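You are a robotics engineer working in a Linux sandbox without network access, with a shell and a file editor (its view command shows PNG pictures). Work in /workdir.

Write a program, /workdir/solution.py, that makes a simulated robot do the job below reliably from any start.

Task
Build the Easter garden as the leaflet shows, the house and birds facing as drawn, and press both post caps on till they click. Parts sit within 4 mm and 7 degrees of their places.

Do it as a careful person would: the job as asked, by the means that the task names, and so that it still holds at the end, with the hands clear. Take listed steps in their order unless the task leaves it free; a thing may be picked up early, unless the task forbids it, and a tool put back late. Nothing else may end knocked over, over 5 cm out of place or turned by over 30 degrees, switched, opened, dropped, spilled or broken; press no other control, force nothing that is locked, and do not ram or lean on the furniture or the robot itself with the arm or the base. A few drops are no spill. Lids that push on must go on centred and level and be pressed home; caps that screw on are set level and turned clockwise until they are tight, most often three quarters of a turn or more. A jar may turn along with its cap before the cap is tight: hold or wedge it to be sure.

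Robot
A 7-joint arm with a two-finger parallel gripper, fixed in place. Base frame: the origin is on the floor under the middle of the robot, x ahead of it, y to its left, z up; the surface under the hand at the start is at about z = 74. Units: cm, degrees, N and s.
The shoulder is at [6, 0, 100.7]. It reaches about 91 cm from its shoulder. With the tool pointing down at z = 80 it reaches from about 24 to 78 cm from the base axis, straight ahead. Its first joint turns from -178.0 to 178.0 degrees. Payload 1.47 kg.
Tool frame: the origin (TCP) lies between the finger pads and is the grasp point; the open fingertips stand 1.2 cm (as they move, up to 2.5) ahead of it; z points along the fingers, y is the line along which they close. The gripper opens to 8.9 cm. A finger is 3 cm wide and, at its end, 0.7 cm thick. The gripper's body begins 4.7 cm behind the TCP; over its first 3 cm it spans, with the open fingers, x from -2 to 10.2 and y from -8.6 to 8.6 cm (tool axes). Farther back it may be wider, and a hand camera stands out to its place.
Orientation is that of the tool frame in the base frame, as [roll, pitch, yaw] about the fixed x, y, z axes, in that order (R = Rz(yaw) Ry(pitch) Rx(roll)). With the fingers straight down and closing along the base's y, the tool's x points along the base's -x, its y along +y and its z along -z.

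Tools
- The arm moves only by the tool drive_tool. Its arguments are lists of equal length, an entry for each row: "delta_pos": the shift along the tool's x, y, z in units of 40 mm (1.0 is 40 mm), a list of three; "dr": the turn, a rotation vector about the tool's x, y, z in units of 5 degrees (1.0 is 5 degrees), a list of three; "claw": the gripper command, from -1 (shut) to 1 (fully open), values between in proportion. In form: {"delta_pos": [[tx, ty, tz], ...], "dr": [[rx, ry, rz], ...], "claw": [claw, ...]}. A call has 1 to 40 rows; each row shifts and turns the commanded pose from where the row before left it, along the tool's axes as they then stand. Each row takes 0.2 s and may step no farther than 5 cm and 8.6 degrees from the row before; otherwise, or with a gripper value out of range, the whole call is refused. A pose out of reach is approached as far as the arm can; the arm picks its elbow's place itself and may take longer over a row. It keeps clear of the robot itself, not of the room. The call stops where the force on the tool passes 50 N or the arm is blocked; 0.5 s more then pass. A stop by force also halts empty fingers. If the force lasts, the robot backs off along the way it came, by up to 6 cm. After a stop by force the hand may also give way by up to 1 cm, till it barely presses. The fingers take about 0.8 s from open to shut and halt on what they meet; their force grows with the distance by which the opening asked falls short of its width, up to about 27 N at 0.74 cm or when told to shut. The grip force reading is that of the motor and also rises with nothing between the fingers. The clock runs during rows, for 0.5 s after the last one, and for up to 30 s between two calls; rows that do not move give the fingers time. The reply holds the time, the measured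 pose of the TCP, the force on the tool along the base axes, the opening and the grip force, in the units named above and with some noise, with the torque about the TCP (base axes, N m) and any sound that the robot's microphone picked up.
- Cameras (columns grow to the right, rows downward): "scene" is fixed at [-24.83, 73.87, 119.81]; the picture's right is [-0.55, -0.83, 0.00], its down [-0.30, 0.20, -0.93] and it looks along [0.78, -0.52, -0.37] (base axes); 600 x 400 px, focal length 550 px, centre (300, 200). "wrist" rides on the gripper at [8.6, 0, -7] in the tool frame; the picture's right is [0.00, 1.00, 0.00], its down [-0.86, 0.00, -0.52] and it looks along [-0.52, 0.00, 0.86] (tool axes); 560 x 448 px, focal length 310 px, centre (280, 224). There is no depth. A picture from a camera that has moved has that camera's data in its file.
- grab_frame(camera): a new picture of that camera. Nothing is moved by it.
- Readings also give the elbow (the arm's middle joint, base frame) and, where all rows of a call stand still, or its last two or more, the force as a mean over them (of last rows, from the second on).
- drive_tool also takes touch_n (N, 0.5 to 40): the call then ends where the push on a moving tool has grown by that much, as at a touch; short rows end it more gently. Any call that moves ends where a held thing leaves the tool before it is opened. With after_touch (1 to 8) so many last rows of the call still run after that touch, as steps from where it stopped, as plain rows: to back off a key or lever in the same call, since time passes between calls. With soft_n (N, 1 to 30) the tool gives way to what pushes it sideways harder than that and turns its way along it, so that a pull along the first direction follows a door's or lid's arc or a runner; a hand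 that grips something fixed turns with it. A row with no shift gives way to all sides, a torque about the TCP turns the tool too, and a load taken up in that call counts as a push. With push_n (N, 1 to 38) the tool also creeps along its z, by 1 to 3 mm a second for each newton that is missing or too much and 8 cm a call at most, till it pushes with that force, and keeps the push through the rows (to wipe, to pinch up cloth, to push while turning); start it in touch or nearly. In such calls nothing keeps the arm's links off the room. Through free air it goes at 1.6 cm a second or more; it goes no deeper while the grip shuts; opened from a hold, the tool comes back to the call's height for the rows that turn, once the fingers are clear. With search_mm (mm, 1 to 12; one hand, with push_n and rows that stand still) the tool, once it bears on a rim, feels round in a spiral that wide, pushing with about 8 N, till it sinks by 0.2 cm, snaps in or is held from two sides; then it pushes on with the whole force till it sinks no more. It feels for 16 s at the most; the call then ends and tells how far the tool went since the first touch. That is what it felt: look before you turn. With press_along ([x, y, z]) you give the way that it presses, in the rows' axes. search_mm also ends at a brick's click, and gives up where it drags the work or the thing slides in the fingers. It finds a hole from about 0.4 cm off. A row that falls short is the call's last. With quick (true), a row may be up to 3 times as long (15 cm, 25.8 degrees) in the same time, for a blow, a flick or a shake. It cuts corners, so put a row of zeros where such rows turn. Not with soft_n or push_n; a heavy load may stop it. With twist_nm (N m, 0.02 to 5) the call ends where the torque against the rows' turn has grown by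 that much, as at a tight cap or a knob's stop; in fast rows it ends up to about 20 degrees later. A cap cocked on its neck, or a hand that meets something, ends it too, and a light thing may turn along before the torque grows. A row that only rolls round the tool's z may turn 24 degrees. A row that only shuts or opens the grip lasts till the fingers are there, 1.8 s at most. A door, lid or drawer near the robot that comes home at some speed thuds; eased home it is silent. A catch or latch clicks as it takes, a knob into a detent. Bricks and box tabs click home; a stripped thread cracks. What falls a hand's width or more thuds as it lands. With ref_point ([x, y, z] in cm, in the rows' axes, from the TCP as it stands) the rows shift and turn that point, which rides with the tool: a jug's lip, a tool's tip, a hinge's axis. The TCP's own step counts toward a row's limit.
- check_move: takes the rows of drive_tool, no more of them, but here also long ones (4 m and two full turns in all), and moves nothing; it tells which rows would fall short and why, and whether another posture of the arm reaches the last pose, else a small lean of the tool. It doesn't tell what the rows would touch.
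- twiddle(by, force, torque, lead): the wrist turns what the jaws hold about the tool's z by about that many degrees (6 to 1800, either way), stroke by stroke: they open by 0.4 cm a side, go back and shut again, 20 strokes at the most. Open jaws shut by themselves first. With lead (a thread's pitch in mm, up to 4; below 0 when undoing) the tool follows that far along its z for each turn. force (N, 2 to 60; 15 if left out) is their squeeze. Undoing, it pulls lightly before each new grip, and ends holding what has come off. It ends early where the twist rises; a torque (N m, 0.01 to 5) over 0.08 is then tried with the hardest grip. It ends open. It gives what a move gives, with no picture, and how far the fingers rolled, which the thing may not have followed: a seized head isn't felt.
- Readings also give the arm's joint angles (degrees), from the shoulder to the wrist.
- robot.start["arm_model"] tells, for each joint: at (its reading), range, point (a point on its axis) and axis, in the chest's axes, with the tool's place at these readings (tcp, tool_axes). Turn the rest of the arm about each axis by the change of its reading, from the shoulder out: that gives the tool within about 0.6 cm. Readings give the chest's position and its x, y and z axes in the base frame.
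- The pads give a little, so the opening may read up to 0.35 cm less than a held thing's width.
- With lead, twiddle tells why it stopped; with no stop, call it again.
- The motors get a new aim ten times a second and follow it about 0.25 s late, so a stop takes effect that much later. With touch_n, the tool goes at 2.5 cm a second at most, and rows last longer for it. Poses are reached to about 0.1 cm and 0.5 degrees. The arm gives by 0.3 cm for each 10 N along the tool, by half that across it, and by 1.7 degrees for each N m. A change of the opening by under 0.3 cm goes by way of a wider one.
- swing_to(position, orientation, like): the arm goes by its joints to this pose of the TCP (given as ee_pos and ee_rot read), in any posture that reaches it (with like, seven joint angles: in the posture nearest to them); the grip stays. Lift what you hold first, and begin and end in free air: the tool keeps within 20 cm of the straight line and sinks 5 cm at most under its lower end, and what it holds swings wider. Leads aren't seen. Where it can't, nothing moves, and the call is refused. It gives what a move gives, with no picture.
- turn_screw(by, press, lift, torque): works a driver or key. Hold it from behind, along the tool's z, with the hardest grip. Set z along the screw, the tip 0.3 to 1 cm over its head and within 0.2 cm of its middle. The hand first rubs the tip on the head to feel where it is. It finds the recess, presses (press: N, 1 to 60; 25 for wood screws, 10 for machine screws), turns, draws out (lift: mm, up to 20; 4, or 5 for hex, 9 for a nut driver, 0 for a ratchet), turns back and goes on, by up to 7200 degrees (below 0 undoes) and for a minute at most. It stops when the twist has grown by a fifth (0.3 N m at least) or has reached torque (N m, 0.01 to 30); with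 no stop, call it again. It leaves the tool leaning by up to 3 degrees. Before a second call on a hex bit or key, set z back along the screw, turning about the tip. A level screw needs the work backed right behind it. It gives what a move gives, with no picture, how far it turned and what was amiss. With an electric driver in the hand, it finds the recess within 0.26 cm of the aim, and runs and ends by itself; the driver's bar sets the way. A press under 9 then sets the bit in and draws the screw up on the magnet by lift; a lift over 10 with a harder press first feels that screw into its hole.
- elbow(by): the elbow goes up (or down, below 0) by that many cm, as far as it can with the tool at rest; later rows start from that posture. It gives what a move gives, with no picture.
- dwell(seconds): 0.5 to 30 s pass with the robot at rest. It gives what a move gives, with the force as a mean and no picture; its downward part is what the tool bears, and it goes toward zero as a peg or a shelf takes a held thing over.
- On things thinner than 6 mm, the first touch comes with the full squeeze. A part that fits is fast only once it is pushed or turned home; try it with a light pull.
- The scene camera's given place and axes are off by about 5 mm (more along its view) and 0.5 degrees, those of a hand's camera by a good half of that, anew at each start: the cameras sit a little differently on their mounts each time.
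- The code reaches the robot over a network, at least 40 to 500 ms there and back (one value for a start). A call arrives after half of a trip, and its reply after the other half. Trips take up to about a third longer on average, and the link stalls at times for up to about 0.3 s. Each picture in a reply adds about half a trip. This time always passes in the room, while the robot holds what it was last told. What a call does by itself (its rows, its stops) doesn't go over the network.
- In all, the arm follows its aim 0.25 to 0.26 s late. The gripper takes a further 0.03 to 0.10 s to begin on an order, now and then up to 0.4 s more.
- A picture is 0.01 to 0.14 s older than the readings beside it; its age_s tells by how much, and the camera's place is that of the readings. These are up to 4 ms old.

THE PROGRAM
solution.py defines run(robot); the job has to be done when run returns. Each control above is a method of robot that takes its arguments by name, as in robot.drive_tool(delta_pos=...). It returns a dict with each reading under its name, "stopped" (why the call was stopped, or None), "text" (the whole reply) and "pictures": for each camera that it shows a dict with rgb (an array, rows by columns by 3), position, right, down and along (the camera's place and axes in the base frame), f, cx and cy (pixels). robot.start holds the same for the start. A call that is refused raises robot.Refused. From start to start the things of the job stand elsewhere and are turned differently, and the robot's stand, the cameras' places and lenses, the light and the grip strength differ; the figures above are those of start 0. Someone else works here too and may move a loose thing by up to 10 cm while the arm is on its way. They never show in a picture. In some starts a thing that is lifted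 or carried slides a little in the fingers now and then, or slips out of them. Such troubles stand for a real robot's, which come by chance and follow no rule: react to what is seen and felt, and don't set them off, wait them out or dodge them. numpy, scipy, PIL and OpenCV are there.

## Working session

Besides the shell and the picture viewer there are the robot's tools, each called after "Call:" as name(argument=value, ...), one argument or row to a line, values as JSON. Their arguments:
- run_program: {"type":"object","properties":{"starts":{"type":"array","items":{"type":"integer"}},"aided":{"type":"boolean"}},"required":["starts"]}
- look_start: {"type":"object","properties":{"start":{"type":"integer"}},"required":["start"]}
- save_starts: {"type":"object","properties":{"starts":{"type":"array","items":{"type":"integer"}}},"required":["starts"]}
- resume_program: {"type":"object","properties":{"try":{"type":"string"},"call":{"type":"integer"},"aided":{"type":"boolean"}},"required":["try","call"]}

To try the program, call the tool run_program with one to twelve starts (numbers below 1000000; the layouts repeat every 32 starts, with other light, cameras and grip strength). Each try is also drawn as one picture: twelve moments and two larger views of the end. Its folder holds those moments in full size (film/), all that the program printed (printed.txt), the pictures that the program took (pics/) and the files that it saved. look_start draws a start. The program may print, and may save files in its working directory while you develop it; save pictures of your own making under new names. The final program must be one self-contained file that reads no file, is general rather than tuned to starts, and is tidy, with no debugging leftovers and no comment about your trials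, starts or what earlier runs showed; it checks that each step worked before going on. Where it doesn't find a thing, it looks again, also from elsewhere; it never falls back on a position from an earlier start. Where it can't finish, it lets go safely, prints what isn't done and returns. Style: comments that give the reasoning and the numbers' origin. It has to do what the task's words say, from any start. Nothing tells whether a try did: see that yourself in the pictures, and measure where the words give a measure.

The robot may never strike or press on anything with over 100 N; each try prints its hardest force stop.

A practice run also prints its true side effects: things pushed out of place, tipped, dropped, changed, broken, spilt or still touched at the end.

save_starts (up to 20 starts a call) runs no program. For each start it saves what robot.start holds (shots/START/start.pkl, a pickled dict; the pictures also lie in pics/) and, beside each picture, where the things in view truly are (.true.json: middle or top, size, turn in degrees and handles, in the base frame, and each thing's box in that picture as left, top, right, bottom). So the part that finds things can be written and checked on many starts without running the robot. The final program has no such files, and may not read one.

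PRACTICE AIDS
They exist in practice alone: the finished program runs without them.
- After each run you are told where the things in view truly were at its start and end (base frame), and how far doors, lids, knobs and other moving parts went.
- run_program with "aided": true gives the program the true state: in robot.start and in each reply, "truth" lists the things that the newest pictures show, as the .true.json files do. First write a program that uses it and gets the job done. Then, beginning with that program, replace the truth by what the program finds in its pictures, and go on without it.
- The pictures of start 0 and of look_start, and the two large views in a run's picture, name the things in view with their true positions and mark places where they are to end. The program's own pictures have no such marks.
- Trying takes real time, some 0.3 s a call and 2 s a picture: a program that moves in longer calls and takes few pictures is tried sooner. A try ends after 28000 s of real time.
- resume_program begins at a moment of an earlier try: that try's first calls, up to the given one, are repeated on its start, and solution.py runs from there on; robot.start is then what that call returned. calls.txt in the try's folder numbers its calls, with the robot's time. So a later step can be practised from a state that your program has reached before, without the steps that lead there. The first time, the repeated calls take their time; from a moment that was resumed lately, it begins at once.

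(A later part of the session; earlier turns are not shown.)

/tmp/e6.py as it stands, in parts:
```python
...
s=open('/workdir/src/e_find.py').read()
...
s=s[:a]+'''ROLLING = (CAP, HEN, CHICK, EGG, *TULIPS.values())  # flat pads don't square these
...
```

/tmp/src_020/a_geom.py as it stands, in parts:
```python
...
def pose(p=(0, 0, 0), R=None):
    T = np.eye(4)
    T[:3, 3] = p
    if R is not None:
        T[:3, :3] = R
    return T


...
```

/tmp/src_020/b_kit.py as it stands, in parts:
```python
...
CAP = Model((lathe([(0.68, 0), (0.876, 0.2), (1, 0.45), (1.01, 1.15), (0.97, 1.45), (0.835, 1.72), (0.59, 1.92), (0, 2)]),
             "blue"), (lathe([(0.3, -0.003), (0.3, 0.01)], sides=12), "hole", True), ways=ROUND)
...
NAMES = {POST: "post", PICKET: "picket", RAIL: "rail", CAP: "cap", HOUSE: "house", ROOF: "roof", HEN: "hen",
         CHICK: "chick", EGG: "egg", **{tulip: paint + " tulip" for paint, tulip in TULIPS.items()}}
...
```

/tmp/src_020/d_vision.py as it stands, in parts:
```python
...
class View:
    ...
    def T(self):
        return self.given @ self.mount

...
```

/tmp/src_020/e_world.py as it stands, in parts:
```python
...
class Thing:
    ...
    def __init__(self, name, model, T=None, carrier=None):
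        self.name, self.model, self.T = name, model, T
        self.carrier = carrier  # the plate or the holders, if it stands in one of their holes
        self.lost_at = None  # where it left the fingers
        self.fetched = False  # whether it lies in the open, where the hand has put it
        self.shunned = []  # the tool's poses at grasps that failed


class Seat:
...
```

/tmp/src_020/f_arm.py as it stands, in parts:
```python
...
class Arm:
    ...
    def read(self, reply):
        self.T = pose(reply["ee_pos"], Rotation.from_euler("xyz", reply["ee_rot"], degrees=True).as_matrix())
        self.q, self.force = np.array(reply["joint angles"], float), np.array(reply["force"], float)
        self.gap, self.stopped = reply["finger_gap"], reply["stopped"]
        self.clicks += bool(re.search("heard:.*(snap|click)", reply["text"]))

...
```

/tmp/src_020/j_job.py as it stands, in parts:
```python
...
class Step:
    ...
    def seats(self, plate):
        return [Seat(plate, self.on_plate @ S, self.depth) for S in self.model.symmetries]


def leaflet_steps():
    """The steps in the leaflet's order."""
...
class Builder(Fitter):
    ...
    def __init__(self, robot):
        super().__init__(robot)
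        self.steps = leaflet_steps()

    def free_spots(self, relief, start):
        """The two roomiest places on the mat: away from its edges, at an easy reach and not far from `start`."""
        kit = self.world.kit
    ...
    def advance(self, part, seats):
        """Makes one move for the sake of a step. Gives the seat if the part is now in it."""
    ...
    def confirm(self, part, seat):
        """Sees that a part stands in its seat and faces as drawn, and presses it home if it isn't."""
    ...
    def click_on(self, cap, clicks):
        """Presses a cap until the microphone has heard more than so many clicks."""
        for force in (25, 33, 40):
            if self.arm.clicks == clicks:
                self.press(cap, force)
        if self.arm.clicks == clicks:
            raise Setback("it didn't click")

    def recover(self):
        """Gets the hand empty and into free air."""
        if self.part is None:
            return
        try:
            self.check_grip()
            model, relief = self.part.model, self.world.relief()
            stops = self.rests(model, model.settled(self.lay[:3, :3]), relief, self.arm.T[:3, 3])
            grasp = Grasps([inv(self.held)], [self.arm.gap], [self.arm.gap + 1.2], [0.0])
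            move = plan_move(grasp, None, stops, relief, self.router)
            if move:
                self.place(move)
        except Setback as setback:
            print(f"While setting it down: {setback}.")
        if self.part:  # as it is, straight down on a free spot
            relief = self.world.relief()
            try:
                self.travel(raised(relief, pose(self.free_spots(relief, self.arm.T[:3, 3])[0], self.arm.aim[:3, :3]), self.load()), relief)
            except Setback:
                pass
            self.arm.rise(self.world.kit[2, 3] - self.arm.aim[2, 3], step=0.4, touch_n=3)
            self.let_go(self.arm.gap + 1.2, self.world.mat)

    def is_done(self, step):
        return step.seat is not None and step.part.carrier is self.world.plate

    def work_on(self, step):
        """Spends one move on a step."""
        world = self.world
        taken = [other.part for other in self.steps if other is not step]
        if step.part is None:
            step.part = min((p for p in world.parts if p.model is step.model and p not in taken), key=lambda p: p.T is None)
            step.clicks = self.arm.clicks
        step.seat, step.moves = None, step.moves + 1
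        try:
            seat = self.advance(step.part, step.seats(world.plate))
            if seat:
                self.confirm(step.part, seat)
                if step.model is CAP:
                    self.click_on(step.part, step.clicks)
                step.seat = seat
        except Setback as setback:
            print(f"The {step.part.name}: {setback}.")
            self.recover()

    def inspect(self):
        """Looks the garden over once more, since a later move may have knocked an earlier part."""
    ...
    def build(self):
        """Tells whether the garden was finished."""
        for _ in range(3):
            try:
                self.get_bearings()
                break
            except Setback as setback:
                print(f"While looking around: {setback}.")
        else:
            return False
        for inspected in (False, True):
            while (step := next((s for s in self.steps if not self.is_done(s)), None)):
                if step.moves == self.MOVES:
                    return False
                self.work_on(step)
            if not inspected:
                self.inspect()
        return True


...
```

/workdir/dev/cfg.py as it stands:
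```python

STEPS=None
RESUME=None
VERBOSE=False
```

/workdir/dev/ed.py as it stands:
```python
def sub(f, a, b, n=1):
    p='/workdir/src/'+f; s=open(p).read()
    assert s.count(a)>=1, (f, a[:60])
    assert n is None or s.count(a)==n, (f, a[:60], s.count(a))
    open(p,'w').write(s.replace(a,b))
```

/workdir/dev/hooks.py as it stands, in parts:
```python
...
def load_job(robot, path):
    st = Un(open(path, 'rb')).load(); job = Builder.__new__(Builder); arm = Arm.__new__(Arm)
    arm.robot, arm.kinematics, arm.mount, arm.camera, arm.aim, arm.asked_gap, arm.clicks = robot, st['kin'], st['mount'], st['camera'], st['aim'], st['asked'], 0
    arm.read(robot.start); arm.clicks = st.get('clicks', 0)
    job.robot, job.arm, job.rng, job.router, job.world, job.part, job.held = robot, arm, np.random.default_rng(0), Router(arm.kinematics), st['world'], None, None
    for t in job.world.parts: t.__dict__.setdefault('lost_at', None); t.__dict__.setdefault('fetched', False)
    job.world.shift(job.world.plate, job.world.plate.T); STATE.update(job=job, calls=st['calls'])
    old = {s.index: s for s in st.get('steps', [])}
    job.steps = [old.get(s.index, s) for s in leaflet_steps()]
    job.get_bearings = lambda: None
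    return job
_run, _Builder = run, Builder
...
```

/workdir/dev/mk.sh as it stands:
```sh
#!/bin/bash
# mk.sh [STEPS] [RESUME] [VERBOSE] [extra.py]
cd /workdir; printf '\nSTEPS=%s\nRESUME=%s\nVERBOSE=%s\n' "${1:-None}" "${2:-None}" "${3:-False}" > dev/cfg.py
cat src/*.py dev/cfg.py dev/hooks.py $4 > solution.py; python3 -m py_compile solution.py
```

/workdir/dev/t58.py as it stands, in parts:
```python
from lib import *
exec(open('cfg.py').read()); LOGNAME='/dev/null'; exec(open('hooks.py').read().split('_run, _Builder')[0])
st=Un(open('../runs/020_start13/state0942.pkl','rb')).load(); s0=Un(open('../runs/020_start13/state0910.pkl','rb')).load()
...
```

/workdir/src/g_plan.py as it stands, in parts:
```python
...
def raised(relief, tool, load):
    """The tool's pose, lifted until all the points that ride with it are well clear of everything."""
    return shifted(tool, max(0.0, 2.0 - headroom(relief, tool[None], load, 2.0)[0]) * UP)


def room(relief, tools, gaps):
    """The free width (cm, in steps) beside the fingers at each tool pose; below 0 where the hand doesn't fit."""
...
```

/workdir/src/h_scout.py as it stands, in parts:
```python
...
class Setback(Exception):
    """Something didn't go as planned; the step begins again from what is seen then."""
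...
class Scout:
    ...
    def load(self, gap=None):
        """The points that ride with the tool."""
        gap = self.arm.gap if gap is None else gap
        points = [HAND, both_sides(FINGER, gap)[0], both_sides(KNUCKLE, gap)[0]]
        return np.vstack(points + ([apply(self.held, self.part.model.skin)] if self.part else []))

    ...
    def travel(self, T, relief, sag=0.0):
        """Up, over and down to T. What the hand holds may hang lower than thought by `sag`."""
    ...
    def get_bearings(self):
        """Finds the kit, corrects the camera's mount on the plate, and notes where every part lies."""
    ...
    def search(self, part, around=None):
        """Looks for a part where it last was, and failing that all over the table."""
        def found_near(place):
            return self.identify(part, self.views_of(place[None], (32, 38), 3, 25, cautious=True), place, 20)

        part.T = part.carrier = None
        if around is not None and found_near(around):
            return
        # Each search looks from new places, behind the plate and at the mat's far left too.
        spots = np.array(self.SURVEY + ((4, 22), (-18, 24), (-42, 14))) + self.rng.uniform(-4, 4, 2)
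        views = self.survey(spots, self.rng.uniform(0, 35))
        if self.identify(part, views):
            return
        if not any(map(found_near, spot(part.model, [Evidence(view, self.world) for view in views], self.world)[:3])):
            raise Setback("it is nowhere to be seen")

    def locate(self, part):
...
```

```bash
cd /workdir; cat src/e_find.py
```

```text
# ---------------------------------------------------------------------------------------------
# Finding things by their paint
# ---------------------------------------------------------------------------------------------

TABLE_Z = 74.0  # from the robot's sheet; the plate's fit gives the exact height


def green_pixels(view, saturation, value):
    """Where the picture has the plate's hue (OpenCV counts it in half degrees), at least so strong and bright."""
    return cv2.inRange(cv2.cvtColor(cv2.blur(view.rgb, (3, 3)), cv2.COLOR_RGB2HSV), (39, saturation, value), (77, 255, 255))


def green_patches(view):
    """The picture's green patches, largest first, as outlines at the height of the plate's top."""
    green = green_pixels(view, 45, 35)
    contours, _ = cv2.findContours(cv2.morphologyEx(green, cv2.MORPH_OPEN, np.ones((3, 3))), cv2.RETR_EXTERNAL, cv2.CHAIN_APPROX_NONE)
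    return [view.on_level(c[:, 0], TABLE_Z + MAT_THICKNESS + PLATE_TOP)[:, :2]
            for c in sorted(contours, key=cv2.contourArea, reverse=True)[:4] if cv2.contourArea(c) > 150]


def plate_in(view):
    """The plate's rough pose, if the picture shows all of it."""
    for patch in green_patches(view):
        corners = cv2.boxPoints(cv2.minAreaRect(patch.astype(np.float32)))
        short, long = sorted(np.diff(corners[:3], axis=0), key=np.linalg.norm)
        if abs(np.linalg.norm(long) - 28) < 2.5 and abs(np.linalg.norm(short) - 15) < 2.5:
            poses = [pose((*corners.mean(0), TABLE_Z + MAT_THICKNESS), turn(UP, np.degrees(np.arctan2(long[1], long[0])) + half))
                     for half in (0, 180)]
            # The outline fits either way round; the holes tell the back from the front.
            fits = [fit(PLATE, T, [view], near(T, PLATE.middle, 1, (0.1, 0.1, 3)), (8, 5, 3, 2)) for T in poses]
            T, support = max(fits, key=lambda f: f[1])
            if support > 0.6:
                return T
    return None


# Hue (degrees) and saturation, the scatter along and across the saturation's direction, and the
# brightness as a multiple of the mat's with the scatter of its logarithm. The mat is taken as grey.
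PAINTS = {
    "mat": (0, 0.0, 0.05, 0.04, 0.95, 0.40), "table": (35, 0.37, 0.06, 0.015, 2.3, 0.40),
    "wood": (35, 0.43, 0.06, 0.02, 2.2, 0.40), "green": (109, 0.53, 0.10, 0.025, 2.1, 0.40),
    "hole": (110, 0.40, 0.35, 0.30, 0.6, 0.60), "white": (44, 0.07, 0.05, 0.03, 2.9, 0.28),
    "cream": (42, 0.27, 0.04, 0.012, 2.6, 0.28), "brown": (25, 0.40, 0.08, 0.05, 0.8, 0.30),
    "yellow": (45, 0.74, 0.09, 0.04, 2.5, 0.30), "orange": (22, 0.68, 0.11, 0.04, 1.9, 0.40),
    "red": (3, 0.68, 0.10, 0.025, 2.1, 0.35), "pink": (344, 0.38, 0.05, 0.03, 2.6, 0.30),
    "purple": (273, 0.40, 0.06, 0.035, 1.9, 0.35), "blue": (210, 0.50, 0.08, 0.035, 2.3, 0.35),
    "teal": (182, 0.52, 0.12, 0.05, 1.7, 0.35), "stem": (118, 0.41, 0.08, 0.04, 1.25, 0.35),
    "black": (40, 0.25, 0.25, 0.10, 0.6, 0.50), "glare": (37, 0.27, 0.06, 0.02, 3.8, 0.15),
}
ANY_PAINT = -2.5  # log density of a colour that nothing explains, on the scale of Evidence.likeness
SURE = 3.0  # no pixel counts for more than this, for or against


class Evidence:
    """How much better each pixel of a view suits a paint than what is known to be there."""

    def __init__(self, view, world, skip=()):
        self.view, self.cache = view, {}
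        expected, blocked = self.sketch(world, skip)
        self.open = view.clear & ~blocked
        rgb = view.rgb / world.tint.astype(np.float32)
        hue, saturation, self.value = cv2.split(cv2.cvtColor(rgb, cv2.COLOR_RGB2HSV))
        self.chroma = cv2.polarToCart(saturation, hue, angleInDegrees=True)
        # Dark pixels are grainy, and a clipped channel bends the hue.
        self.doubt = (1.5 / (self.value + 5)) ** 2 + np.float32(0.05 ** 2) * (view.rgb.max(2) > 248)
        levels = [self.value[::4, ::4][(expected == k)[::4, ::4] & self.open[::4, ::4]] / paint[4]
                  for k, paint in enumerate(PAINTS.values())]
        self.brightness = np.log((self.value + 1) / np.float32(np.median(np.concatenate(levels + [[55.0]]))))
        self.known = np.full(expected.shape, ANY_PAINT, np.float32)
        for k, paint in enumerate(PAINTS):
            # Beyond the table (255) lie the grey floor and the robot's stand; the table may shine.
            also = {"mat": 255, "white": 255, "glare": list(PAINTS).index("table")}.get(paint, k)
            where = (expected == k) | (expected == also)
            where = cv2.dilate(where.astype(np.uint8), np.ones((5, 5), np.uint8)) > 0
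            self.known[where] = np.maximum(self.known[where], self.likeness(paint, where))

    def sketch(self, world, skip):
        """The paint that each pixel should show, by its index, and where the leaflet fills the picture."""
        view, index = self.view, list(PAINTS).index
        rows, columns = np.mgrid[1.5:view.size[1]:4, 1.5:view.size[0]:4]
        pixels = np.c_[columns.ravel(), rows.ravel()]
        x, y, _ = apply(inv(world.kit), view.on_level(pixels, world.kit[2, 3])).T
        ground = np.where((abs(x) < 39) & (y > -7) & (y < 26), index("mat"), np.where(y > TABLE_FRONT, index("table"), 255))
        leaflet = np.zeros(len(pixels), bool)
        if world.leaflet.T is not None:
            leaflet = hidden([(LEAFLET, world.leaflet.T)], view.T[:3, 3], view.T[:3, 3] + 300 * view.rays(pixels))
        expected, blocked = (cv2.resize(a.astype(np.uint8).reshape(rows.shape), tuple(view.size), interpolation=cv2.INTER_NEAREST)
                             for a in (ground, leaflet))
        for model, T in world.shapes(world.mat, world.leaflet, *skip):
            eye = apply(inv(T), view.T[:3, 3])
            for solid in model.bulk + [s for s in model.solids if s.mark and s.middle @ eye > 0 or s.paint == "hole"]:
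                points = apply(T, solid.points)
                if apply(inv(view.T), points)[:, 2].min() > 1:
                    cv2.fillConvexPoly(expected, cv2.convexHull(view.pixels(points).round().astype(np.int32)), index(solid.paint))
        return expected, cv2.dilate(blocked, np.ones((9, 9), np.uint8)) > 0

    def likeness(self, paint, where=...):
        """The log density of the pixels' colours under a paint, with long tails for glints and shadows."""
        hue, saturation, along, across, level, spread = PAINTS[paint]
        c, s = float(np.cos(np.radians(hue))), float(np.sin(np.radians(hue)))
        a, b = self.chroma[0][where], self.chroma[1][where]
        along, across = along ** 2 + self.doubt[where], across ** 2 + self.doubt[where]
        off = (a * c + b * s - saturation) ** 2 / along + (b * c - a * s) ** 2 / across
        shade = ((self.brightness[where] - float(np.log(level))) / spread) ** 2
        return -4 * np.log1p(off / 6) - 2.5 * np.log1p(shade / 4) - 0.5 * np.log(along * across * spread ** 2) - 4.5

    def of(self, paint):
        if paint == "hole" and paint not in self.cache:  # darker than all around it; small, but it alone tells a cap's ends apart
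            depth = cv2.morphologyEx(self.brightness, cv2.MORPH_BLACKHAT, np.ones((21, 21), np.uint8))
            self.cache[paint] = 4 * np.clip(10 * (depth - 0.3), -SURE, SURE) * self.open
        if paint not in self.cache:
            self.cache[paint] = np.clip(self.likeness(paint) - self.known, -SURE, SURE) * self.open
        return self.cache[paint]


def spot(model, evidences, world, centre=None, within=np.inf):
    """Places where several views show the paint of the model's main solid in about its size, best first."""
    size = -model.core.distance(model.core.middle[None])[0]
    places, maps = [], []
    for evidence in evidences:
        view = evidence.view
        width = max(3, int(1.6 * max(size, 0.5) * view.f / max(view.T[2, 3] - world.kit[2, 3], 12))) | 1
        # A door or an eye may lie in its middle, and glare on the table has the like all round.
        inner, outer = (cv2.blur(np.maximum(evidence.of(model.core.paint), least), (k * width, k * width)) for k, least in ((1, -1.5), (5, 0)))
        maps.append(inner - 2 * outer)
        smooth = cv2.GaussianBlur(inner, (0, 0), width / 3)
        rows, columns = np.nonzero((inner > 0.3) & (smooth >= cv2.dilate(smooth, np.ones((width, width), np.uint8))))
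        best = np.argsort(-maps[-1][rows, columns])[:25]
        places += [view.on_level(np.c_[columns[best], rows[best]], world.kit[2, 3] + z) for z in np.arange(0, 8, 0.7)]
    places = np.vstack(places)
    x, y, _ = apply(inv(world.kit), places).T
    above = places[:, 2] - world.ground.at(places)
    keep = (abs(x) < 62) & (y > TABLE_FRONT - 3) & (y < 48) & (above > size - 0.6) & (above < model.core.middle[2] + 2.5)
    if centre is not None:
        keep &= np.linalg.norm(places - centre, axis=1) < within
    places, total, count = places[keep], -0.03 * abs(above[keep] - size), 0.5  # in doubt, it lies on the ground
    for evidence, merit in zip(evidences, maps):
        pixels = evidence.view.pixels(places)
        columns, rows = np.clip(pixels.round(), 0, evidence.view.size - 1).astype(int).T
        seen = evidence.view.shows(pixels) & evidence.open[rows, columns]
        total, count = total + seen * np.maximum(merit[rows, columns], -1.5), count + seen
    merit, chosen = total / count ** 0.75, []
    for k in np.argsort(-merit):
        if merit[k] > 0.2 and all(np.linalg.norm(places[k] - other) > 1 + 1.5 * size for other in chosen):
            chosen.append(places[k])
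    return chosen


def search_poses(model, place, evidences, world, rng):
    """Poses with the model's main solid near the place that cover its paints well, best first.

    Random turns each climb on their own, so that poses which look alike all stay in the race.
    """
    sides, points, solids, areas = model.aspects
    points, corners = points - np.float32(model.core.middle), np.float32(model.corners - model.core.middle)
    paints, paint_of = np.unique(model.paints[:-1], return_inverse=True)
    maps = [np.array([cv2.copyMakeBorder(cv2.blur(e.of(p), (3, 3)), 1, 1, 1, 1, cv2.BORDER_CONSTANT) for p in paints]) for e in evidences]

    def clearance(R, p):
        outer = corners @ np.float32(R.transpose(0, 2, 1)) + np.float32(p[:, None])
        return (outer[..., 2] - world.ground.at(outer)).min(1)

    def merits(R, p):
        total = -0.5 * areas.mean() * np.minimum(clearance(R, p) ** 2, 1)
        for evidence, stack in zip(evidences, maps):
            view = evidence.view
            axes, eye = view.T[:3, :3], view.T[:3, 3]
            side = (((eye - p)[:, None] @ R)[:, 0] @ sides.T).argmax(1)
            seen = points[side] @ np.float32(R.transpose(0, 2, 1) @ axes) + np.float32((p - eye) @ axes)[:, None]
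            at = np.clip(seen[..., :2] / np.maximum(seen[..., 2:], 0.5) * view.f + np.float32(view.centre + 1.5), 0, view.size + 1).astype(np.int32)
            total += areas[side] * stack[paint_of[solids[side]], at[..., 1], at[..., 0]].mean(1)
        return total

    R = Rotation.random(1500, rng).as_matrix()
    R[:120] = [turn(UP, 3 * k) for k in range(120)]
    p = place + rng.normal(0, 0.15, (len(R), 3))
    sight = unit(sum(unit(e.view.T[:3, 3] - place) for e in evidences) + 0.3 * UP)
    p[::2] -= np.outer(clearance(R[::2], p[::2]) / sight[2], sight)  # half of them start on the ground
    merit = merits(R, p)
    for kept, degrees, shift in [(200, 14, 0.35)] * 3 + [(90, 9, 0.2)] * 5 + [(40, 5, 0.1)] * 8:
        best = np.argsort(-merit)[:kept]
        R, p, merit = R[best], p[best], merit[best]
        for turning, shifting in ((1, 0.3), (0, 1), (0.6, 0.6)):
            R1 = Rotation.from_rotvec(rng.normal(0, turning * np.radians(degrees), (kept, 3))).as_matrix() @ R
            p1 = p + rng.normal(0, shifting * shift, (kept, 3))
            merit1 = merits(R1, p1)
            better = merit1 > merit
            R[better], p[better], merit[better] = R1[better], p1[better], merit1[better]
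    return [pose(p[k] - R[k] @ model.core.middle, R[k]) for k in np.argsort(-merit)]


def paint_merit(model, T, evidences, others=()):
    """The evidence summed over all that the views should show of the model, and that area (both in cm^2)."""
    total = area = 0.0
    for evidence in evidences:
        view = evidence.view
        eye, corners = view.T[:3, 3], view.pixels(apply(T, model.corners))
        low, high = np.maximum(corners.min(0) - 2, 0).astype(int), np.minimum(corners.max(0) + 3, view.size).astype(int)
        if (high <= low).any():
            continue
        scale = np.linalg.norm(apply(T, model.middle) - eye) / view.f
        step = max(1, int(0.035 * model.radius / scale))
        rows, columns = np.mgrid[low[1] // step * step:high[1]:step, low[0] // step * step:high[0]:step].reshape(2, -1)
        rays = view.rays(np.c_[columns, rows])
        depth, solid = cast(model.solids, apply(inv(T), eye), rays @ T[:3, :3])
        seen = (solid >= 0) & evidence.open[rows, columns]
        seen[seen] = ~hidden(others, eye, eye + rays[seen] * depth[seen, None], 0.3)
        for k in np.unique(solid[seen]):
            here = seen & (solid == k)
            total += evidence.of(model.paints[k])[rows[here], columns[here]].sum() * (step * scale) ** 2
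        area += seen.sum() * (step * scale) ** 2
    return total, area


def differ(model, T, other):
    """How far two poses of a model are apart (cm, degrees), leaving out turns that change nothing."""
    turned = angle(T[:3, 2], other[:3, 2]) if model.round else min(turn_size((T @ S)[:3, :3], other[:3, :3]) for S in model.symmetries)
    return np.linalg.norm(apply(T, model.middle) - apply(other, model.middle)), turned


class Sighting:
    """A pose fitted to some views, and how well their edges and paints bear it out."""

    def __init__(self, model, T, evidences, others, prior=None, reaches=(4, 2.5, 1.5)):
        prior = prior or near(T, model.middle, 0.5, 15)
        self.T, self.support = fit(model, T, [e.view for e in evidences], prior, reaches, others)
        paint, self.area = paint_merit(model, self.T, evidences, others)
        self.paint = paint / max(self.area, 1e-6)
        self.merit = paint + SURE * self.support * self.area

    @property
    def holds(self):
        return self.support > 0.45 and self.paint > 0.3


def recognise(model, place, evidences, world, others, rng):
    """The best sighting of a model near a place."""
    evidences_there = [e for e in evidences if e.view.shows(e.view.pixels(place), -20)] or evidences
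    guesses = []
    for T in search_poses(model, place, evidences_there, world, rng):
        if len(guesses) < 4 and all(differ(model, T, guess)[1] > 25 for guess in guesses):
            guesses.append(T)
    return plumbed(model, max((Sighting(model, T, evidences, others) for T in guesses), key=lambda s: s.merit), evidences, others)


def refine(model, best, evidences, others):
    """A beak, a door or a peg is too small to steer the search, so this tries the poses that differ only in those."""
    def turned(R):
        return best.T @ pose(model.core.middle) @ pose(R=R) @ pose(-model.core.middle)

    for _ in range(3):  # until none of them is better
        before = best.T
        tumbled = [turned(R) for R in Rotation.create_group("O").as_matrix() if R[2, 2] < 0.5]
        tumbled.sort(key=lambda T: -paint_merit(model, T, evidences, others)[0])
        best = max([best] + [Sighting(model, T, evidences, others) for T in tumbled[:4]], key=lambda s: s.merit)
        spun = [] if model.round else [turned(turn(UP, a)) for a in np.arange(22.5, 360 / model.ways - 1, 22.5)]
        best = max([best] + [Sighting(model, T, evidences, others) for T in spun], key=lambda s: s.merit)
        if differ(model, best.T, before)[1] < 15:
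            break
    return plumbed(model, Sighting(model, best.T, evidences, others, reaches=(2, 1.5, 1.5)), evidences, others)


def plumbed(model, sighting, evidences, others):
    """A part that stands on level ground is plumb, which the pictures of a round one hardly tell."""
    if angle(sighting.T[:3, 2], UP) > 12:
        return sighting
    R = turn_between(sighting.T[:3, 2], UP) @ sighting.T[:3, :3]
    T = pose(apply(sighting.T, model.middle) - R @ model.middle, R)
    plumb = Sighting(model, T, evidences, others, near(T, model.middle, 0.5, (0.01, 0.01, 15)), (2.5, 1.5))
    return plumb if plumb.merit > sighting.merit - 0.12 * sighting.area else sighting


ROLLING = (CAP, HEN, CHICK, EGG, *TULIPS.values())  # flat pads don't square these


def slides(model, T, view, pinch, felt, rng):
    """Poses to which a held part may have slid from T and how unlikely each is; those that suit the view best.

    Between flat pads a part can slide, and turn about the line between them; a round body can also roll.
    `felt` says that a touch has just told its height.
    """
    whole = copy.copy(view)
    whole.clear = np.ones_like(view.clear)
    points, normals = outline(model, T, whole, footed=True)
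    every = len(points) // 150 + 1
    points, ways = np.float32(apply(T, points[::every]) - pinch), np.round(np.arctan2(*normals[::every].T[::-1]) * 8 / np.pi).astype(int) % 8
    gx, gy = (cv2.Sobel(view.rgb, cv2.CV_32F, dx, 1 - dx, scale=1 / 8) for dx in (1, 0))
    slopes = [np.linalg.norm(gx * np.cos(a) + gy * np.sin(a), axis=2) for a in np.float32(np.arange(8) * np.pi / 8)]
    maps = np.pad([(1.4 * cv2.dilate(np.clip((s - 3) / 6, 0, 1) * view.heeded, None) - 1) * view.clear for s in slopes], ((0, 0), (1, 1), (1, 1)))
    closing, corners = view.tool[:3, 1], apply(T, model.corners) - pinch
    down, rolling = unit(closing * closing[2] - UP), unit(np.cross(closing, T[:3, 2]) + 1e-6 * UP) * (model in ROLLING)

    def judged(tries):
        drop, aside, turned, rolled = tries.T[..., None]
        R = Rotation.from_rotvec(np.radians(turned * closing + rolled * rolling)).as_matrix()
        by = drop * down + aside * np.cross(closing, down)
        sunk = np.abs((corners @ R[:, 2].T).min(0) + by[:, 2] - corners[:, 2].min())
        doubt = np.abs(tries) @ (7, 20, 0.7, 1) + (2 + 60 * sunk if felt else 8)  # unless it shows plainly, the part stayed as it was
        seen = points @ np.float32(R.transpose(0, 2, 1) @ view.T[:3, :3]) + np.float32((pinch + by - view.T[:3, 3]) @ view.T[:3, :3])[:, None]
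        at = np.clip(seen[..., :2] / seen[..., 2:] * view.f + np.float32(view.centre + 1.5), 0, view.size + 1).astype(np.int32)
        return every * maps[ways, at[..., 1], at[..., 0]].sum(1) - doubt, doubt, R, by

    spread = np.array([0.3, 0.07, 6, 3 * (model in ROLLING)])  # cm down and aside, degrees turned and rolled
    tries = np.clip(rng.standard_t(2, (12000, 4)), -5, (7, 5, 5, 5)) * spread
    for narrow in (0.2, 0.1):
        tries = np.repeat(tries[np.argsort(-judged(tries)[0])[:150]], 20, 0) + narrow * spread * rng.normal(size=(3000, 4))
    merit, doubt, R, by = judged(tries)
    placed, found = corners @ R.transpose(0, 2, 1) + by[:, None], []
    while len(found) < 8 and np.isfinite(merit.max()):
        k = merit.argmax()
        found.append((pose(pinch + by[k], R[k]) @ pose(-pinch) @ T, doubt[k]))
        merit[np.abs(placed - placed[k]).max((1, 2)) < 0.2] = -np.inf
    return found


def in_fingers(model, held, gripped, view, others, felt, rng):
    """A held part's pose in the tool's frame, as the view shows it. It was `held` last, and `gripped` at first."""
    view = copy.copy(view)
    view.mask_fingers(pads_too=False)
    if "stem" not in model.paints:  # a hole right behind the foot would pass for it
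        view.heeded = np.float32(cv2.erode(green_pixels(view, 85, 5), np.ones((5, 5), np.uint8)) == 0)
    tool, T = view.tool, view.tool @ held
    pinch = apply(tool, (0, 0, fingertip(view.gap) - 1))
    centre, sight = apply(inv(T), pinch), unit(apply(T, model.middle) - view.T[:3, 3])
    across = unit(np.cross(tool[:3, 1], sight))
    axes, roll = np.array([across, tool[:3, 1], np.cross(across, tool[:3, 1])]).T, 1.5 if model in ROLLING else 0.5

    def fitted(guess, prior, doubt):
        """An edge may lie on the outline by chance, so a sample without one weighs more than a sample with one."""
        found, support = fit(model, guess, [view], prior, (3, 2.5, 2), others, footed=True)
        return (0.4 * support - (1 - support)) * len(outline(model, found, view, others, footed=True)[0]) - doubt, found

    fits = []
    for (start, doubt), aside in itertools.product(((T, 0), (tool @ gripped, 4)), (0, -0.12, 0.12)):  # the pick's own error
        guess = shifted(start, aside * across)
        fits.append(fitted(guess, near(guess, centre, (0.08, 0.06, 0.02), (0.5, 1, 0.5), axes), doubt + 20 * abs(aside)))
    for guess, doubt in slides(model, T, view, pinch, felt, rng):
        fits.append(fitted(guess, near(guess, centre, (0.03 if felt else 0.1, 0.06, 0.02), (roll, 3, roll), axes), doubt))
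    T = max(fits, key=lambda f: f[0])[1]
    if model in (CHICK, EGG):
        spun = [(T @ pose(R=turn(UP, spin)), abs(spin) / 2) for spin in range(-40, 50, 10)]
        T = max((fitted(guess, near(guess, centre, 0.03, (2, 2, 5), guess[:3, :3]), doubt) for guess, doubt in spun), key=lambda f: f[0])[1]
    return inv(tool) @ T


def find_leaflet(evidences, world, rng):
    """The pose at which the leaflet's face covers what isn't table, and the ground before it is bare."""
    face = [(x, 0.5 + 0.44 * up, 0.9 * up) for x in (-20.3, -14, -7, 0, 7, 14, 20.3) for up in (0.2, 1, 3, 8)]
    bare = [(x, -0.6, 0) for x in np.linspace(-20, 20, 14)] + [(x, y, 0) for x in (-21.8, 21.8, -24, 24) for y in (0, 0.5, 1)]
    points, sign = np.array(face + bare), np.r_[np.ones(len(face)), -np.ones(len(bare))]
    maps = [cv2.blur(np.where(e.known == ANY_PAINT, SURE, e.of("white")) * e.open, (3, 3)) for e in evidences]
    tries = rng.uniform((-25, 22, -25), (25, 45, 25), (6000, 3))
    for spread in (1.5, 1, 0.6, 0.3, 0.15):
        turns = Rotation.from_rotvec(np.outer(np.radians(tries[:, 2]), UP)).as_matrix()
        placed = apply(world.kit, points @ turns.transpose(0, 2, 1) + np.c_[tries[:, :2], np.full(len(tries), -MAT_THICKNESS)][:, None])
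        total, count = 0.0, 0.3  # each point counts alike, however many views show it
        for evidence, strange in zip(evidences, maps):
            pixels = evidence.view.pixels(placed)
            at = np.clip(pixels.round(), 0, evidence.view.size - 1).astype(int)
            seen = evidence.view.shows(pixels)
            total, count = total + seen * strange[at[..., 1], at[..., 0]], count + seen
        best = tries[np.argsort(-(total / count) @ sign)[:20]]
        tries = np.repeat(best, 40, 0) + rng.normal(0, spread, (800, 3))
    return world.kit @ pose((*best[0, :2], -MAT_THICKNESS), turn(UP, best[0, 2]))
```

```bash
cd /workdir/dev; cat > /tmp/e2.py <<'E'
from ed import sub
sub('j_job.py','''        self.steps = leaflet_steps()

''','''        self.steps = leaflet_steps()
        self.troubles = (Setback, robot.Refused, ValueError)  # the last where a fit has too little to go on

''')
sub('j_job.py','''        except Setback as setback:
            print(f"While setting it down: {setback}.")
        if self.part:  # as it is, straight down on a free spot
            relief = self.world.relief()
            try:
                self.travel(raised(relief, pose(self.free_spots(relief, self.arm.T[:3, 3])[0], self.arm.aim[:3, :3]), self.load()), relief)
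            except Setback:
                pass
''','''        except self.troubles as trouble:
            print(f"Setting it down: {trouble}.")
        if self.part:  # as it is, straight down on a free spot, or else where the hand is
            relief = self.world.relief()
            on_spot = pose(self.free_spots(relief, self.arm.T[:3, 3])[0], self.arm.aim[:3, :3])
            with contextlib.suppress(*self.troubles):
                self.travel(raised(relief, on_spot, self.load()), relief)
''')
sub('j_job.py','''    def is_done(self, step):
''','''    def attempt(self, title, action, *arguments):
        """Tells whether an action went through. If it didn't, says why and empties the hand."""
        try:
            action(*arguments)
            return True
        except self.troubles as trouble:
            print(f"{title}: {trouble}.")
        self.recover()
        return False

    def is_done(self, step):
''')
sub('j_job.py','''        try:
            seat = self.advance(step.part, step.seats(world.plate))
            if seat:
                self.confirm(step.part, seat)
                if step.model is CAP:
                    self.click_on(step.part, step.clicks)
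                step.seat = seat
        except Setback as setback:
            print(f"The {step.part.name}: {setback}.")
            self.recover()
''','''        seat = self.advance(step.part, step.seats(world.plate))
        if seat:
            self.confirm(step.part, seat)
            if step.model is CAP:
                self.click_on(step.part, step.clicks)
            step.seat = seat
''')
sub('j_job.py','''        for _ in range(3):
            try:
                self.get_bearings()
                break
            except Setback as setback:
                print(f"While looking around: {setback}.")
        else:
            return False
''','''        if not any(self.attempt("Looking around", self.get_bearings) for _ in range(3)):
            return False
''')
sub('j_job.py','''                self.work_on(step)
            if not inspected:
                self.inspect()
''','''                self.attempt("The " + NAMES[step.model], self.work_on, step)
            if not inspected:
                self.attempt("The last look", self.inspect)
''')
E
PYTHONPATH=. python3 /tmp/e2.py; sed -n '/def recover/,$p' ../src/j_job.py; cat runmock.sh; sed -n 1,40p mc.py; awk 'length>135' ../src/*.py | wc -l; awk 'length>120' ../src/*.py | wc -l
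```

```text
    def recover(self):
        """Gets the hand empty and into free air."""
        if self.part is None:
            return
        try:
            self.check_grip()
            model, relief = self.part.model, self.world.relief()
            stops = self.rests(model, model.settled(self.lay[:3, :3]), relief, self.arm.T[:3, 3])
            grasp = Grasps([inv(self.held)], [self.arm.gap], [self.arm.gap + 1.2], [0.0])
            move = plan_move(grasp, None, stops, relief, self.router)
            if move:
                self.place(move)
        except self.troubles as trouble:
            print(f"Setting it down: {trouble}.")
        if self.part:  # as it is, straight down on a free spot, or else where the hand is
            relief = self.world.relief()
            on_spot = pose(self.free_spots(relief, self.arm.T[:3, 3])[0], self.arm.aim[:3, :3])
            with contextlib.suppress(*self.troubles):
                self.travel(raised(relief, on_spot, self.load()), relief)
            self.arm.rise(self.world.kit[2, 3] - self.arm.aim[2, 3], step=0.4, touch_n=3)
            self.let_go(self.arm.gap + 1.2, self.world.mat)

    def attempt(self, title, action, *arguments):
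        """Tells whether an action went through. If it didn't, says why and empties the hand."""
        try:
            action(*arguments)
            return True
        except self.troubles as trouble:
            print(f"{title}: {trouble}.")
        self.recover()
        return False

    def is_done(self, step):
        return step.seat is not None and step.part.carrier is self.world.plate

    def work_on(self, step):
        """Spends one move on a step."""
        world = self.world
        taken = [other.part for other in self.steps if other is not step]
        if step.part is None:
            step.part = min((p for p in world.parts if p.model is step.model and p not in taken), key=lambda p: p.T is None)
            step.clicks = self.arm.clicks
        step.seat, step.moves = None, step.moves + 1
        seat = self.advance(step.part, step.seats(world.plate))
        if seat:
            self.confirm(step.part, seat)
            if step.model is CAP:
                self.click_on(step.part, step.clicks)
            step.seat = seat

    def inspect(self):
        """Looks the garden over once more, since a later move may have knocked an earlier part."""
        plate = self.world.plate
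        views = self.views_of(apply(plate.T, PLATE.corners), (27, 32), 4, 35, self.world.things())
        for step in self.steps:
            height = self.standing(step.part, step.seat, views)
            if height is None or height > self.HOME + 0.1:
                print(f"The {step.part.name} needs a second look.")
                step.seat = None

    def build(self):
        """Tells whether the garden was finished."""
        if not any(self.attempt("Looking around", self.get_bearings) for _ in range(3)):
            return False
        for inspected in (False, True):
            while (step := next((s for s in self.steps if not self.is_done(s)), None)):
                if step.moves == self.MOVES:
                    return False
                self.attempt("The " + NAMES[step.model], self.work_on, step)
            if not inspected:
                self.attempt("The last look", self.inspect)
        return True


def run(robot):
    builder = Builder(robot)
    finished = builder.build()
    builder.arm.rise(8)
    if finished:
        print("The garden is built, and both caps have clicked.")
    else:
        print("Not done:", ", ".join(NAMES[s.model] for s in builder.steps if not builder.is_done(s)) + ".")
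#!/bin/bash
# runmock.sh script "starts" args
export OMP_NUM_THREADS=1
echo $2 | tr ' ' '\n' | xargs -P 2 -I{} timeout 560 python3 $1 {} $3
"""Monte-Carlo of dropped parts: mc.py SEED0 SEED1"""
import sys,os
os.environ['LOGNAME_']=f'/tmp/mc_log_{sys.argv[1]}.txt'
exec(open('mock.py').read())
import io
PATHS=sorted(glob.glob('../runs/013_start*/state00.pkl')+glob.glob('../runs/01[4-7]_start*/state002[0-5].pkl'))
def drop(model,relief,at,rng):
    pts=np.vstack([model.skin,model.aspects[1].reshape(-1,3)[::5]])-model.balance
    def h(R,xy):
        p=pts@R.T; p[:,:2]+=xy; return (relief.at(p)-p[:,2]).max()
    R=model.settled(Rotation.random(1,rng).as_matrix()[0]); xy=at[:2]; z=h(R,xy)
    if model is RAIL: R=turn(UP,np.degrees(np.arctan2(*STATE['job'].world.kit[1::-1,0]))+rng.normal(0,15)); z=h(R,xy)
    for k in range(1500):
        s=rng.choice([1,.3]); R1=Rotation.from_rotvec(rng.normal(0,.06*s*(.3 if model is RAIL else 1),3)).as_matrix()@R; d=rng.normal(0,.12*s,2); z1=h(R1,xy+d)
        if z1<z-.12*np.linalg.norm(d): R,xy,z=R1,xy+d,z1
    return pose(np.r_[xy,z]-R@model.balance,R)
def setup(seed):
    rng=np.random.default_rng(seed)
    while True:
        path=PATHS[rng.integers(len(PATHS))]; job=start(path); W=job.world
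        if all(p.T is not None for p in W.parts): break
    job.steps=leaflet_steps(); k=int(rng.integers(20)); used=[]
    for st in job.steps[:k+1]:
        st.part=[p for p in W.parts if p.model is st.model and p not in used][0]; used.append(st.part); seat=st.seats(W.plate)[0]
        if st.index<k: st.seat=seat; st.part.T,st.part.carrier=seat.T,W.plate
    part=st.part; t=rng.random(); at=(1-t)*part.T[:3,3]+t*seat.T[:3,3]+rng.normal(0,3,3)
    part.T=part.carrier=None; relief=Relief(W.kit,W.shapes()); part.T=drop(part.model,relief,at,rng)
    job.steps=job.steps[:k+1]; job.arm.clicks=0
    return job,st,path
if __name__=='__main__':
    mockify(); hook_all(); Builder.inspect=lambda s:None; Builder.MOVES=6
    for seed in range(int(sys.argv[1]),int(sys.argv[2])):
        job,st,path=setup(seed); part=st.part; where=kitp(part.T,part.model); t=time.time(); buf=io.StringIO(); log('#### seed',seed); risks=[]
        pk=Fitter.pick
        def pick(p,m,v): risks.append(f"{'R'*m.rough}{m.risk:.0f}{'' if p is part else p.name[:3]}"); return pk(job,p,m,v)
        job.pick=pick
        with contextlib.redirect_stdout(buf):
            try:
                while (s:=next((s for s in job.steps if not job.is_done(s)),None)) and s.moves<6 and buf.getvalue().count('\n')<2: job.work_on(s)
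            except Exception: print(traceback.format_exc()[-300:])
18
81
```

```bash
cd /workdir/dev; cat > /tmp/e3.py <<'E'
from ed import sub
sub('j_job.py','''            if not inspected:
                self.attempt("The last look", self.inspect)
        return True
''','''            if not (inspected or any(self.attempt("The last look", self.inspect) for _ in range(3))):
                return False
        return True
''')
sub('j_job.py','''        print("Not done:", ", ".join(NAMES[s.model] for s in builder.steps if not builder.is_done(s)) + ".")''',
'''        left = [NAMES[step.model] for step in builder.steps if not builder.is_done(step)]
        print(f"Not done: {', '.join(left) or 'the last look'}.")''')
E
PYTHONPATH=. python3 /tmp/e3.py; sed -i "s/job.work_on(s)/job.attempt('The '+NAMES[s.model],job.work_on,s)/" mc.py; export OMP_NUM_THREADS=1; (timeout 280 python3 -W ignore mc.py 900 908 > /tmp/a.txt 2>&1 &  timeout 280 python3 -W ignore mc.py 910 918 > /tmp/b.txt 2>&1; wait); cat /tmp/a.txt /tmp/b.txt | cut -c1-200
```

```text
900 ok   start8 0 post [-12.45  20.72   2.78] tilt 90 yaw 32 ['1', '6'] 26s 
901 ok   start10 14 pink tulip [ 6.76 14.42  2.79] tilt 83 yaw 98 ['R1', '5'] 10s 
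902 ok   start4 4 picket [-7.95 25.91  0.25] tilt 90 yaw -130 ['0pic', 'R9', '0pic', '14'] 26s 
903 ok   start7 2 picket [-15.06  16.54   0.25] tilt 90 yaw 0 ['R5', '13'] 10s 
904 ok   start9 5 picket [-10.22  22.54   2.75] tilt 63 yaw 156 ['R3', '12'] 17s 
905 ok   start9 11 house [28.71  3.63  3.02] tilt 90 yaw -154 ['0', '3'] 19s 
906 ok   start2 18 chick [42.1  -4.26  0.71] tilt 80 yaw 66 ['3', '1'] 10s 
907 ok   start7 13 red tulip [26.98  3.93  1.58] tilt 69 yaw -149 ['2'] 2s 
910 ok   start7 5 picket [-3.47 19.58  2.91] tilt 90 yaw -2 ['R0', '6', '0'] 27s 
911 ok   start4 8 rail [1.08 5.44 0.4 ] tilt 0 yaw 4 ['R3', '6'] 8s 
912 ok   start8 19 egg [11.1  -1.56  1.3 ] tilt 93 yaw 170 ['R0', '6', '1'] 77s 
913 ok   start12 4 picket [-25.27  10.32   1.55] tilt 90 yaw -19 ['2', '13'] 22s 
914 ok   start4 14 pink tulip [30.84 33.16  0.15] tilt 83 yaw 42 ['R0', '3'] 26s 
915 FAIL start7 3 picket [-23.68  17.16   0.25] tilt 90 yaw 64 [] 2s                                                                     ~~~~~~~~~~~^^^^^^^^^^^^^^^^^^^^^^^^^^^^^^^^^^^^^   F
916 ok   start4 3 picket [-12.56  18.17   2.9 ] tilt 90 yaw -79 ['R0', '1', '6'] 13s 
917 ok   start6 4 picket [-14.11  19.4    2.26] tilt 90 yaw -176 ['R3', '12', '0'] 16s 
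```

```bash
cd /workdir/dev; grep "^915" /tmp/b.txt | cut -c200-; sed -n '40,60p' mc.py
```

```text
            except Exception: print(traceback.format_exc()[-300:])
        print(seed,'ok  ' if s is None else 'FAIL',path.split('/')[2][4:],st.index,part.name,where,risks,f'{time.time()-t:.0f}s',buf.getvalue().replace('\n',' ')[:120],flush=True)
```

```bash
cd /workdir/dev; sed -i 's/buf.getvalue().replace(.\\n.,. .)\[:120\]/buf.getvalue().replace("\\n"," ")[:900]/; s/format_exc()\[-300:\]/format_exc()[-900:]/' mc.py; OMP_NUM_THREADS=1 python3 -W ignore mc.py 915 916 | tr -s ' ~^' | cut -c1-1000
```

```text
915 FAIL start7 3 picket [-23.68 17.16 0.25] tilt 90 yaw 64 [] 5s f.make_room(part) ~^ File "hooks", line 53, in g File "/workdir/dev/../src/j_job.py", line 178, in make_room raise Setback("the hand can't get at it") lib.Setback: the hand can't get at it During handling of the above exception, another exception occurred: Traceback (most recent call last): File "/workdir/dev/mc.py", line 39, in <module> while (s:=next((s for s in job.steps if not job.is_done(s)),None)) and s.moves<6 and buf.getvalue().count('\n')<2: job.attempt('The '+NAMES[s.model],job.work_on,s) ~^ File "/workdir/dev/../src/j_job.py", line 251, in attempt except self.troubles as trouble: ^ AttributeError: 'Builder' object has no attribute 'troubles' 
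```

```bash
cd /workdir/dev; cat > /tmp/e4.py <<'E'
from ed import sub
sub('e_world.py','''        self.shunned = []  # the tool's poses at grasps that failed
''','''        self.shunned = []  # the tool's poses at grasps that failed
        self.put_off = 0  # how often it was out of sight or out of the hand's reach
''')
sub('h_scout.py','''[:3])):
            raise Setback("it is nowhere to be seen")''','''[:3])):
            part.put_off += 1
            raise Setback("it is nowhere to be seen")''')
sub('j_job.py','''                return
        raise Setback("the hand can't get at it")''','''                return
        part.put_off += 1
        raise Setback("the hand can't get at it")''')
sub('j_job.py','''        """Spends one move on a step."""
        world = self.world
        taken = [other.part for other in self.steps if other is not step]
        if step.part is None:
            step.part = min((p for p in world.parts if p.model is step.model and p not in taken), key=lambda p: p.T is None)
            step.clicks = self.arm.clicks
''','''        """Spends one move on a step. A part that can't be had yields to its like, whose going may make room."""
        world = self.world
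        if step.part is None:
            step.clicks = self.arm.clicks
        taken = [other.part for other in self.steps if other is not step]
        step.part = min((p for p in world.parts if p.model is step.model and p not in taken),
                        key=lambda p: (p.put_off, p is not step.part, p.T is None))
''')
E
PYTHONPATH=. python3 /tmp/e4.py
python3 - <<'E'
s=open('hooks.py').read()
s=s.replace("t.__dict__.setdefault('fetched', False)","t.__dict__.setdefault('fetched', False); t.__dict__.setdefault('put_off', 0)")
s=s.replace("    job.get_bearings = lambda: None\n","    job.get_bearings = lambda: None; job.troubles = (Setback, ValueError, getattr(robot, 'Refused', Setback))\n")
open('hooks.py','w').write(s)
s=open('mc.py').read()
s=s.replace("job.steps=job.steps[:k+1];","job.steps=job.steps[:max(i for i,x in enumerate(job.steps) if x.model is st.model)+1];")
open('mc.py','w').write(s)
E
OMP_NUM_THREADS=1 python3 -W ignore mc.py 915 916 | tr -s ' ~^' | cut -c1-1000; grep -E "plan|work_on|make_room|SETB" /tmp/mc_log_915.txt | cut -c1-180
```

```text
915 ok start7 3 picket [-23.68 17.16 0.25] tilt 90 yaw 64 ['0pic', '0pic', '0pic', '0pic', 'R8', '12'] 34s The picket: the hand can't get at it. 
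[  22     1] work_on ==== 3 picket move 0
[  25     3]   plan -> NONE
[  25     5]   plan_aside -> NONE
[  25     5]   make_room picket
[  25     5]     SETBACK in make_room the hand can't get at it
[  25     5]   SETBACK in work_on the hand can't get at it
[  25     5] work_on ==== 3 picket move 1
[  25     7]   plan -> to plate [-5.09 20.61  0.81] tilt 0 yaw -0 cost 0.0 risk 0.0 w 0.50 open 1.3 lean 0/0 cam [-1. -0. -0.] [-1.  0.  0.] tcp [-0.    0.    6.67]
[  42     7] work_on ==== 4 picket move 0
[  42     8]   plan -> to plate [-1.69 20.6   0.81] tilt 0 yaw 180 cost 0.0 risk 0.0 w 0.50 open 1.3 lean 0/0 cam [-1. -0. -0.] [ 1. -0. -0.] tcp [-0.    0.    6.67]
[  59     9] work_on ==== 5 picket move 0
[  59    10]   plan -> to plate [ 1.71 20.6   0.8 ] tilt 0 yaw 180 cost 0.0 risk 0.0 w 0.50 open 1.3 lean 0/0 cam [-1. -0. -0.] [ 1. -0. -0.] tcp [-0.    0.    5.27]
[  75    10] work_on ==== 6 picket move 0
[  75    12]   plan -> to plate [ 5.11 20.6   0.8 ] tilt 0 yaw 180 cost 0.0 risk 0.0 w 0.50 open 1.3 lean 0/0 cam [-1. -0. -0.] [ 1. -0. -0.] tcp [-0.    0.    5.27]
[  92    12] work_on ==== 7 picket move 0
[  98    13]   plan -> NONE
[  98    15]   plan_aside -> ROUGH to mat [-33.16   4.25   0.75] tilt 90 yaw 34 cost 7.8 risk 7.8 w 7.08 open 8.2 lean 2/2 cam [-0.  1. -0.] [ 0.5  0.9 -0. ] tcp [-0.08  1.82  3.75
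[ 113    16] work_on ==== 7 picket move 1
[ 117    34]   plan -> to plate [ 8.51 20.6   0.8 ] tilt 0 yaw 180 cost 18.6 risk 11.7 w 1.80 open 2.6 lean 30/60 cam [ 0.5 -0.7 -0.5] [0.  0.5 0.9] tcp [0.   2.82 4.25]
```

```bash
cd /workdir; dev/mk.sh; rm -rf /tmp/src_021; cp -r src /tmp/src_021
```

```text
(no output)
```

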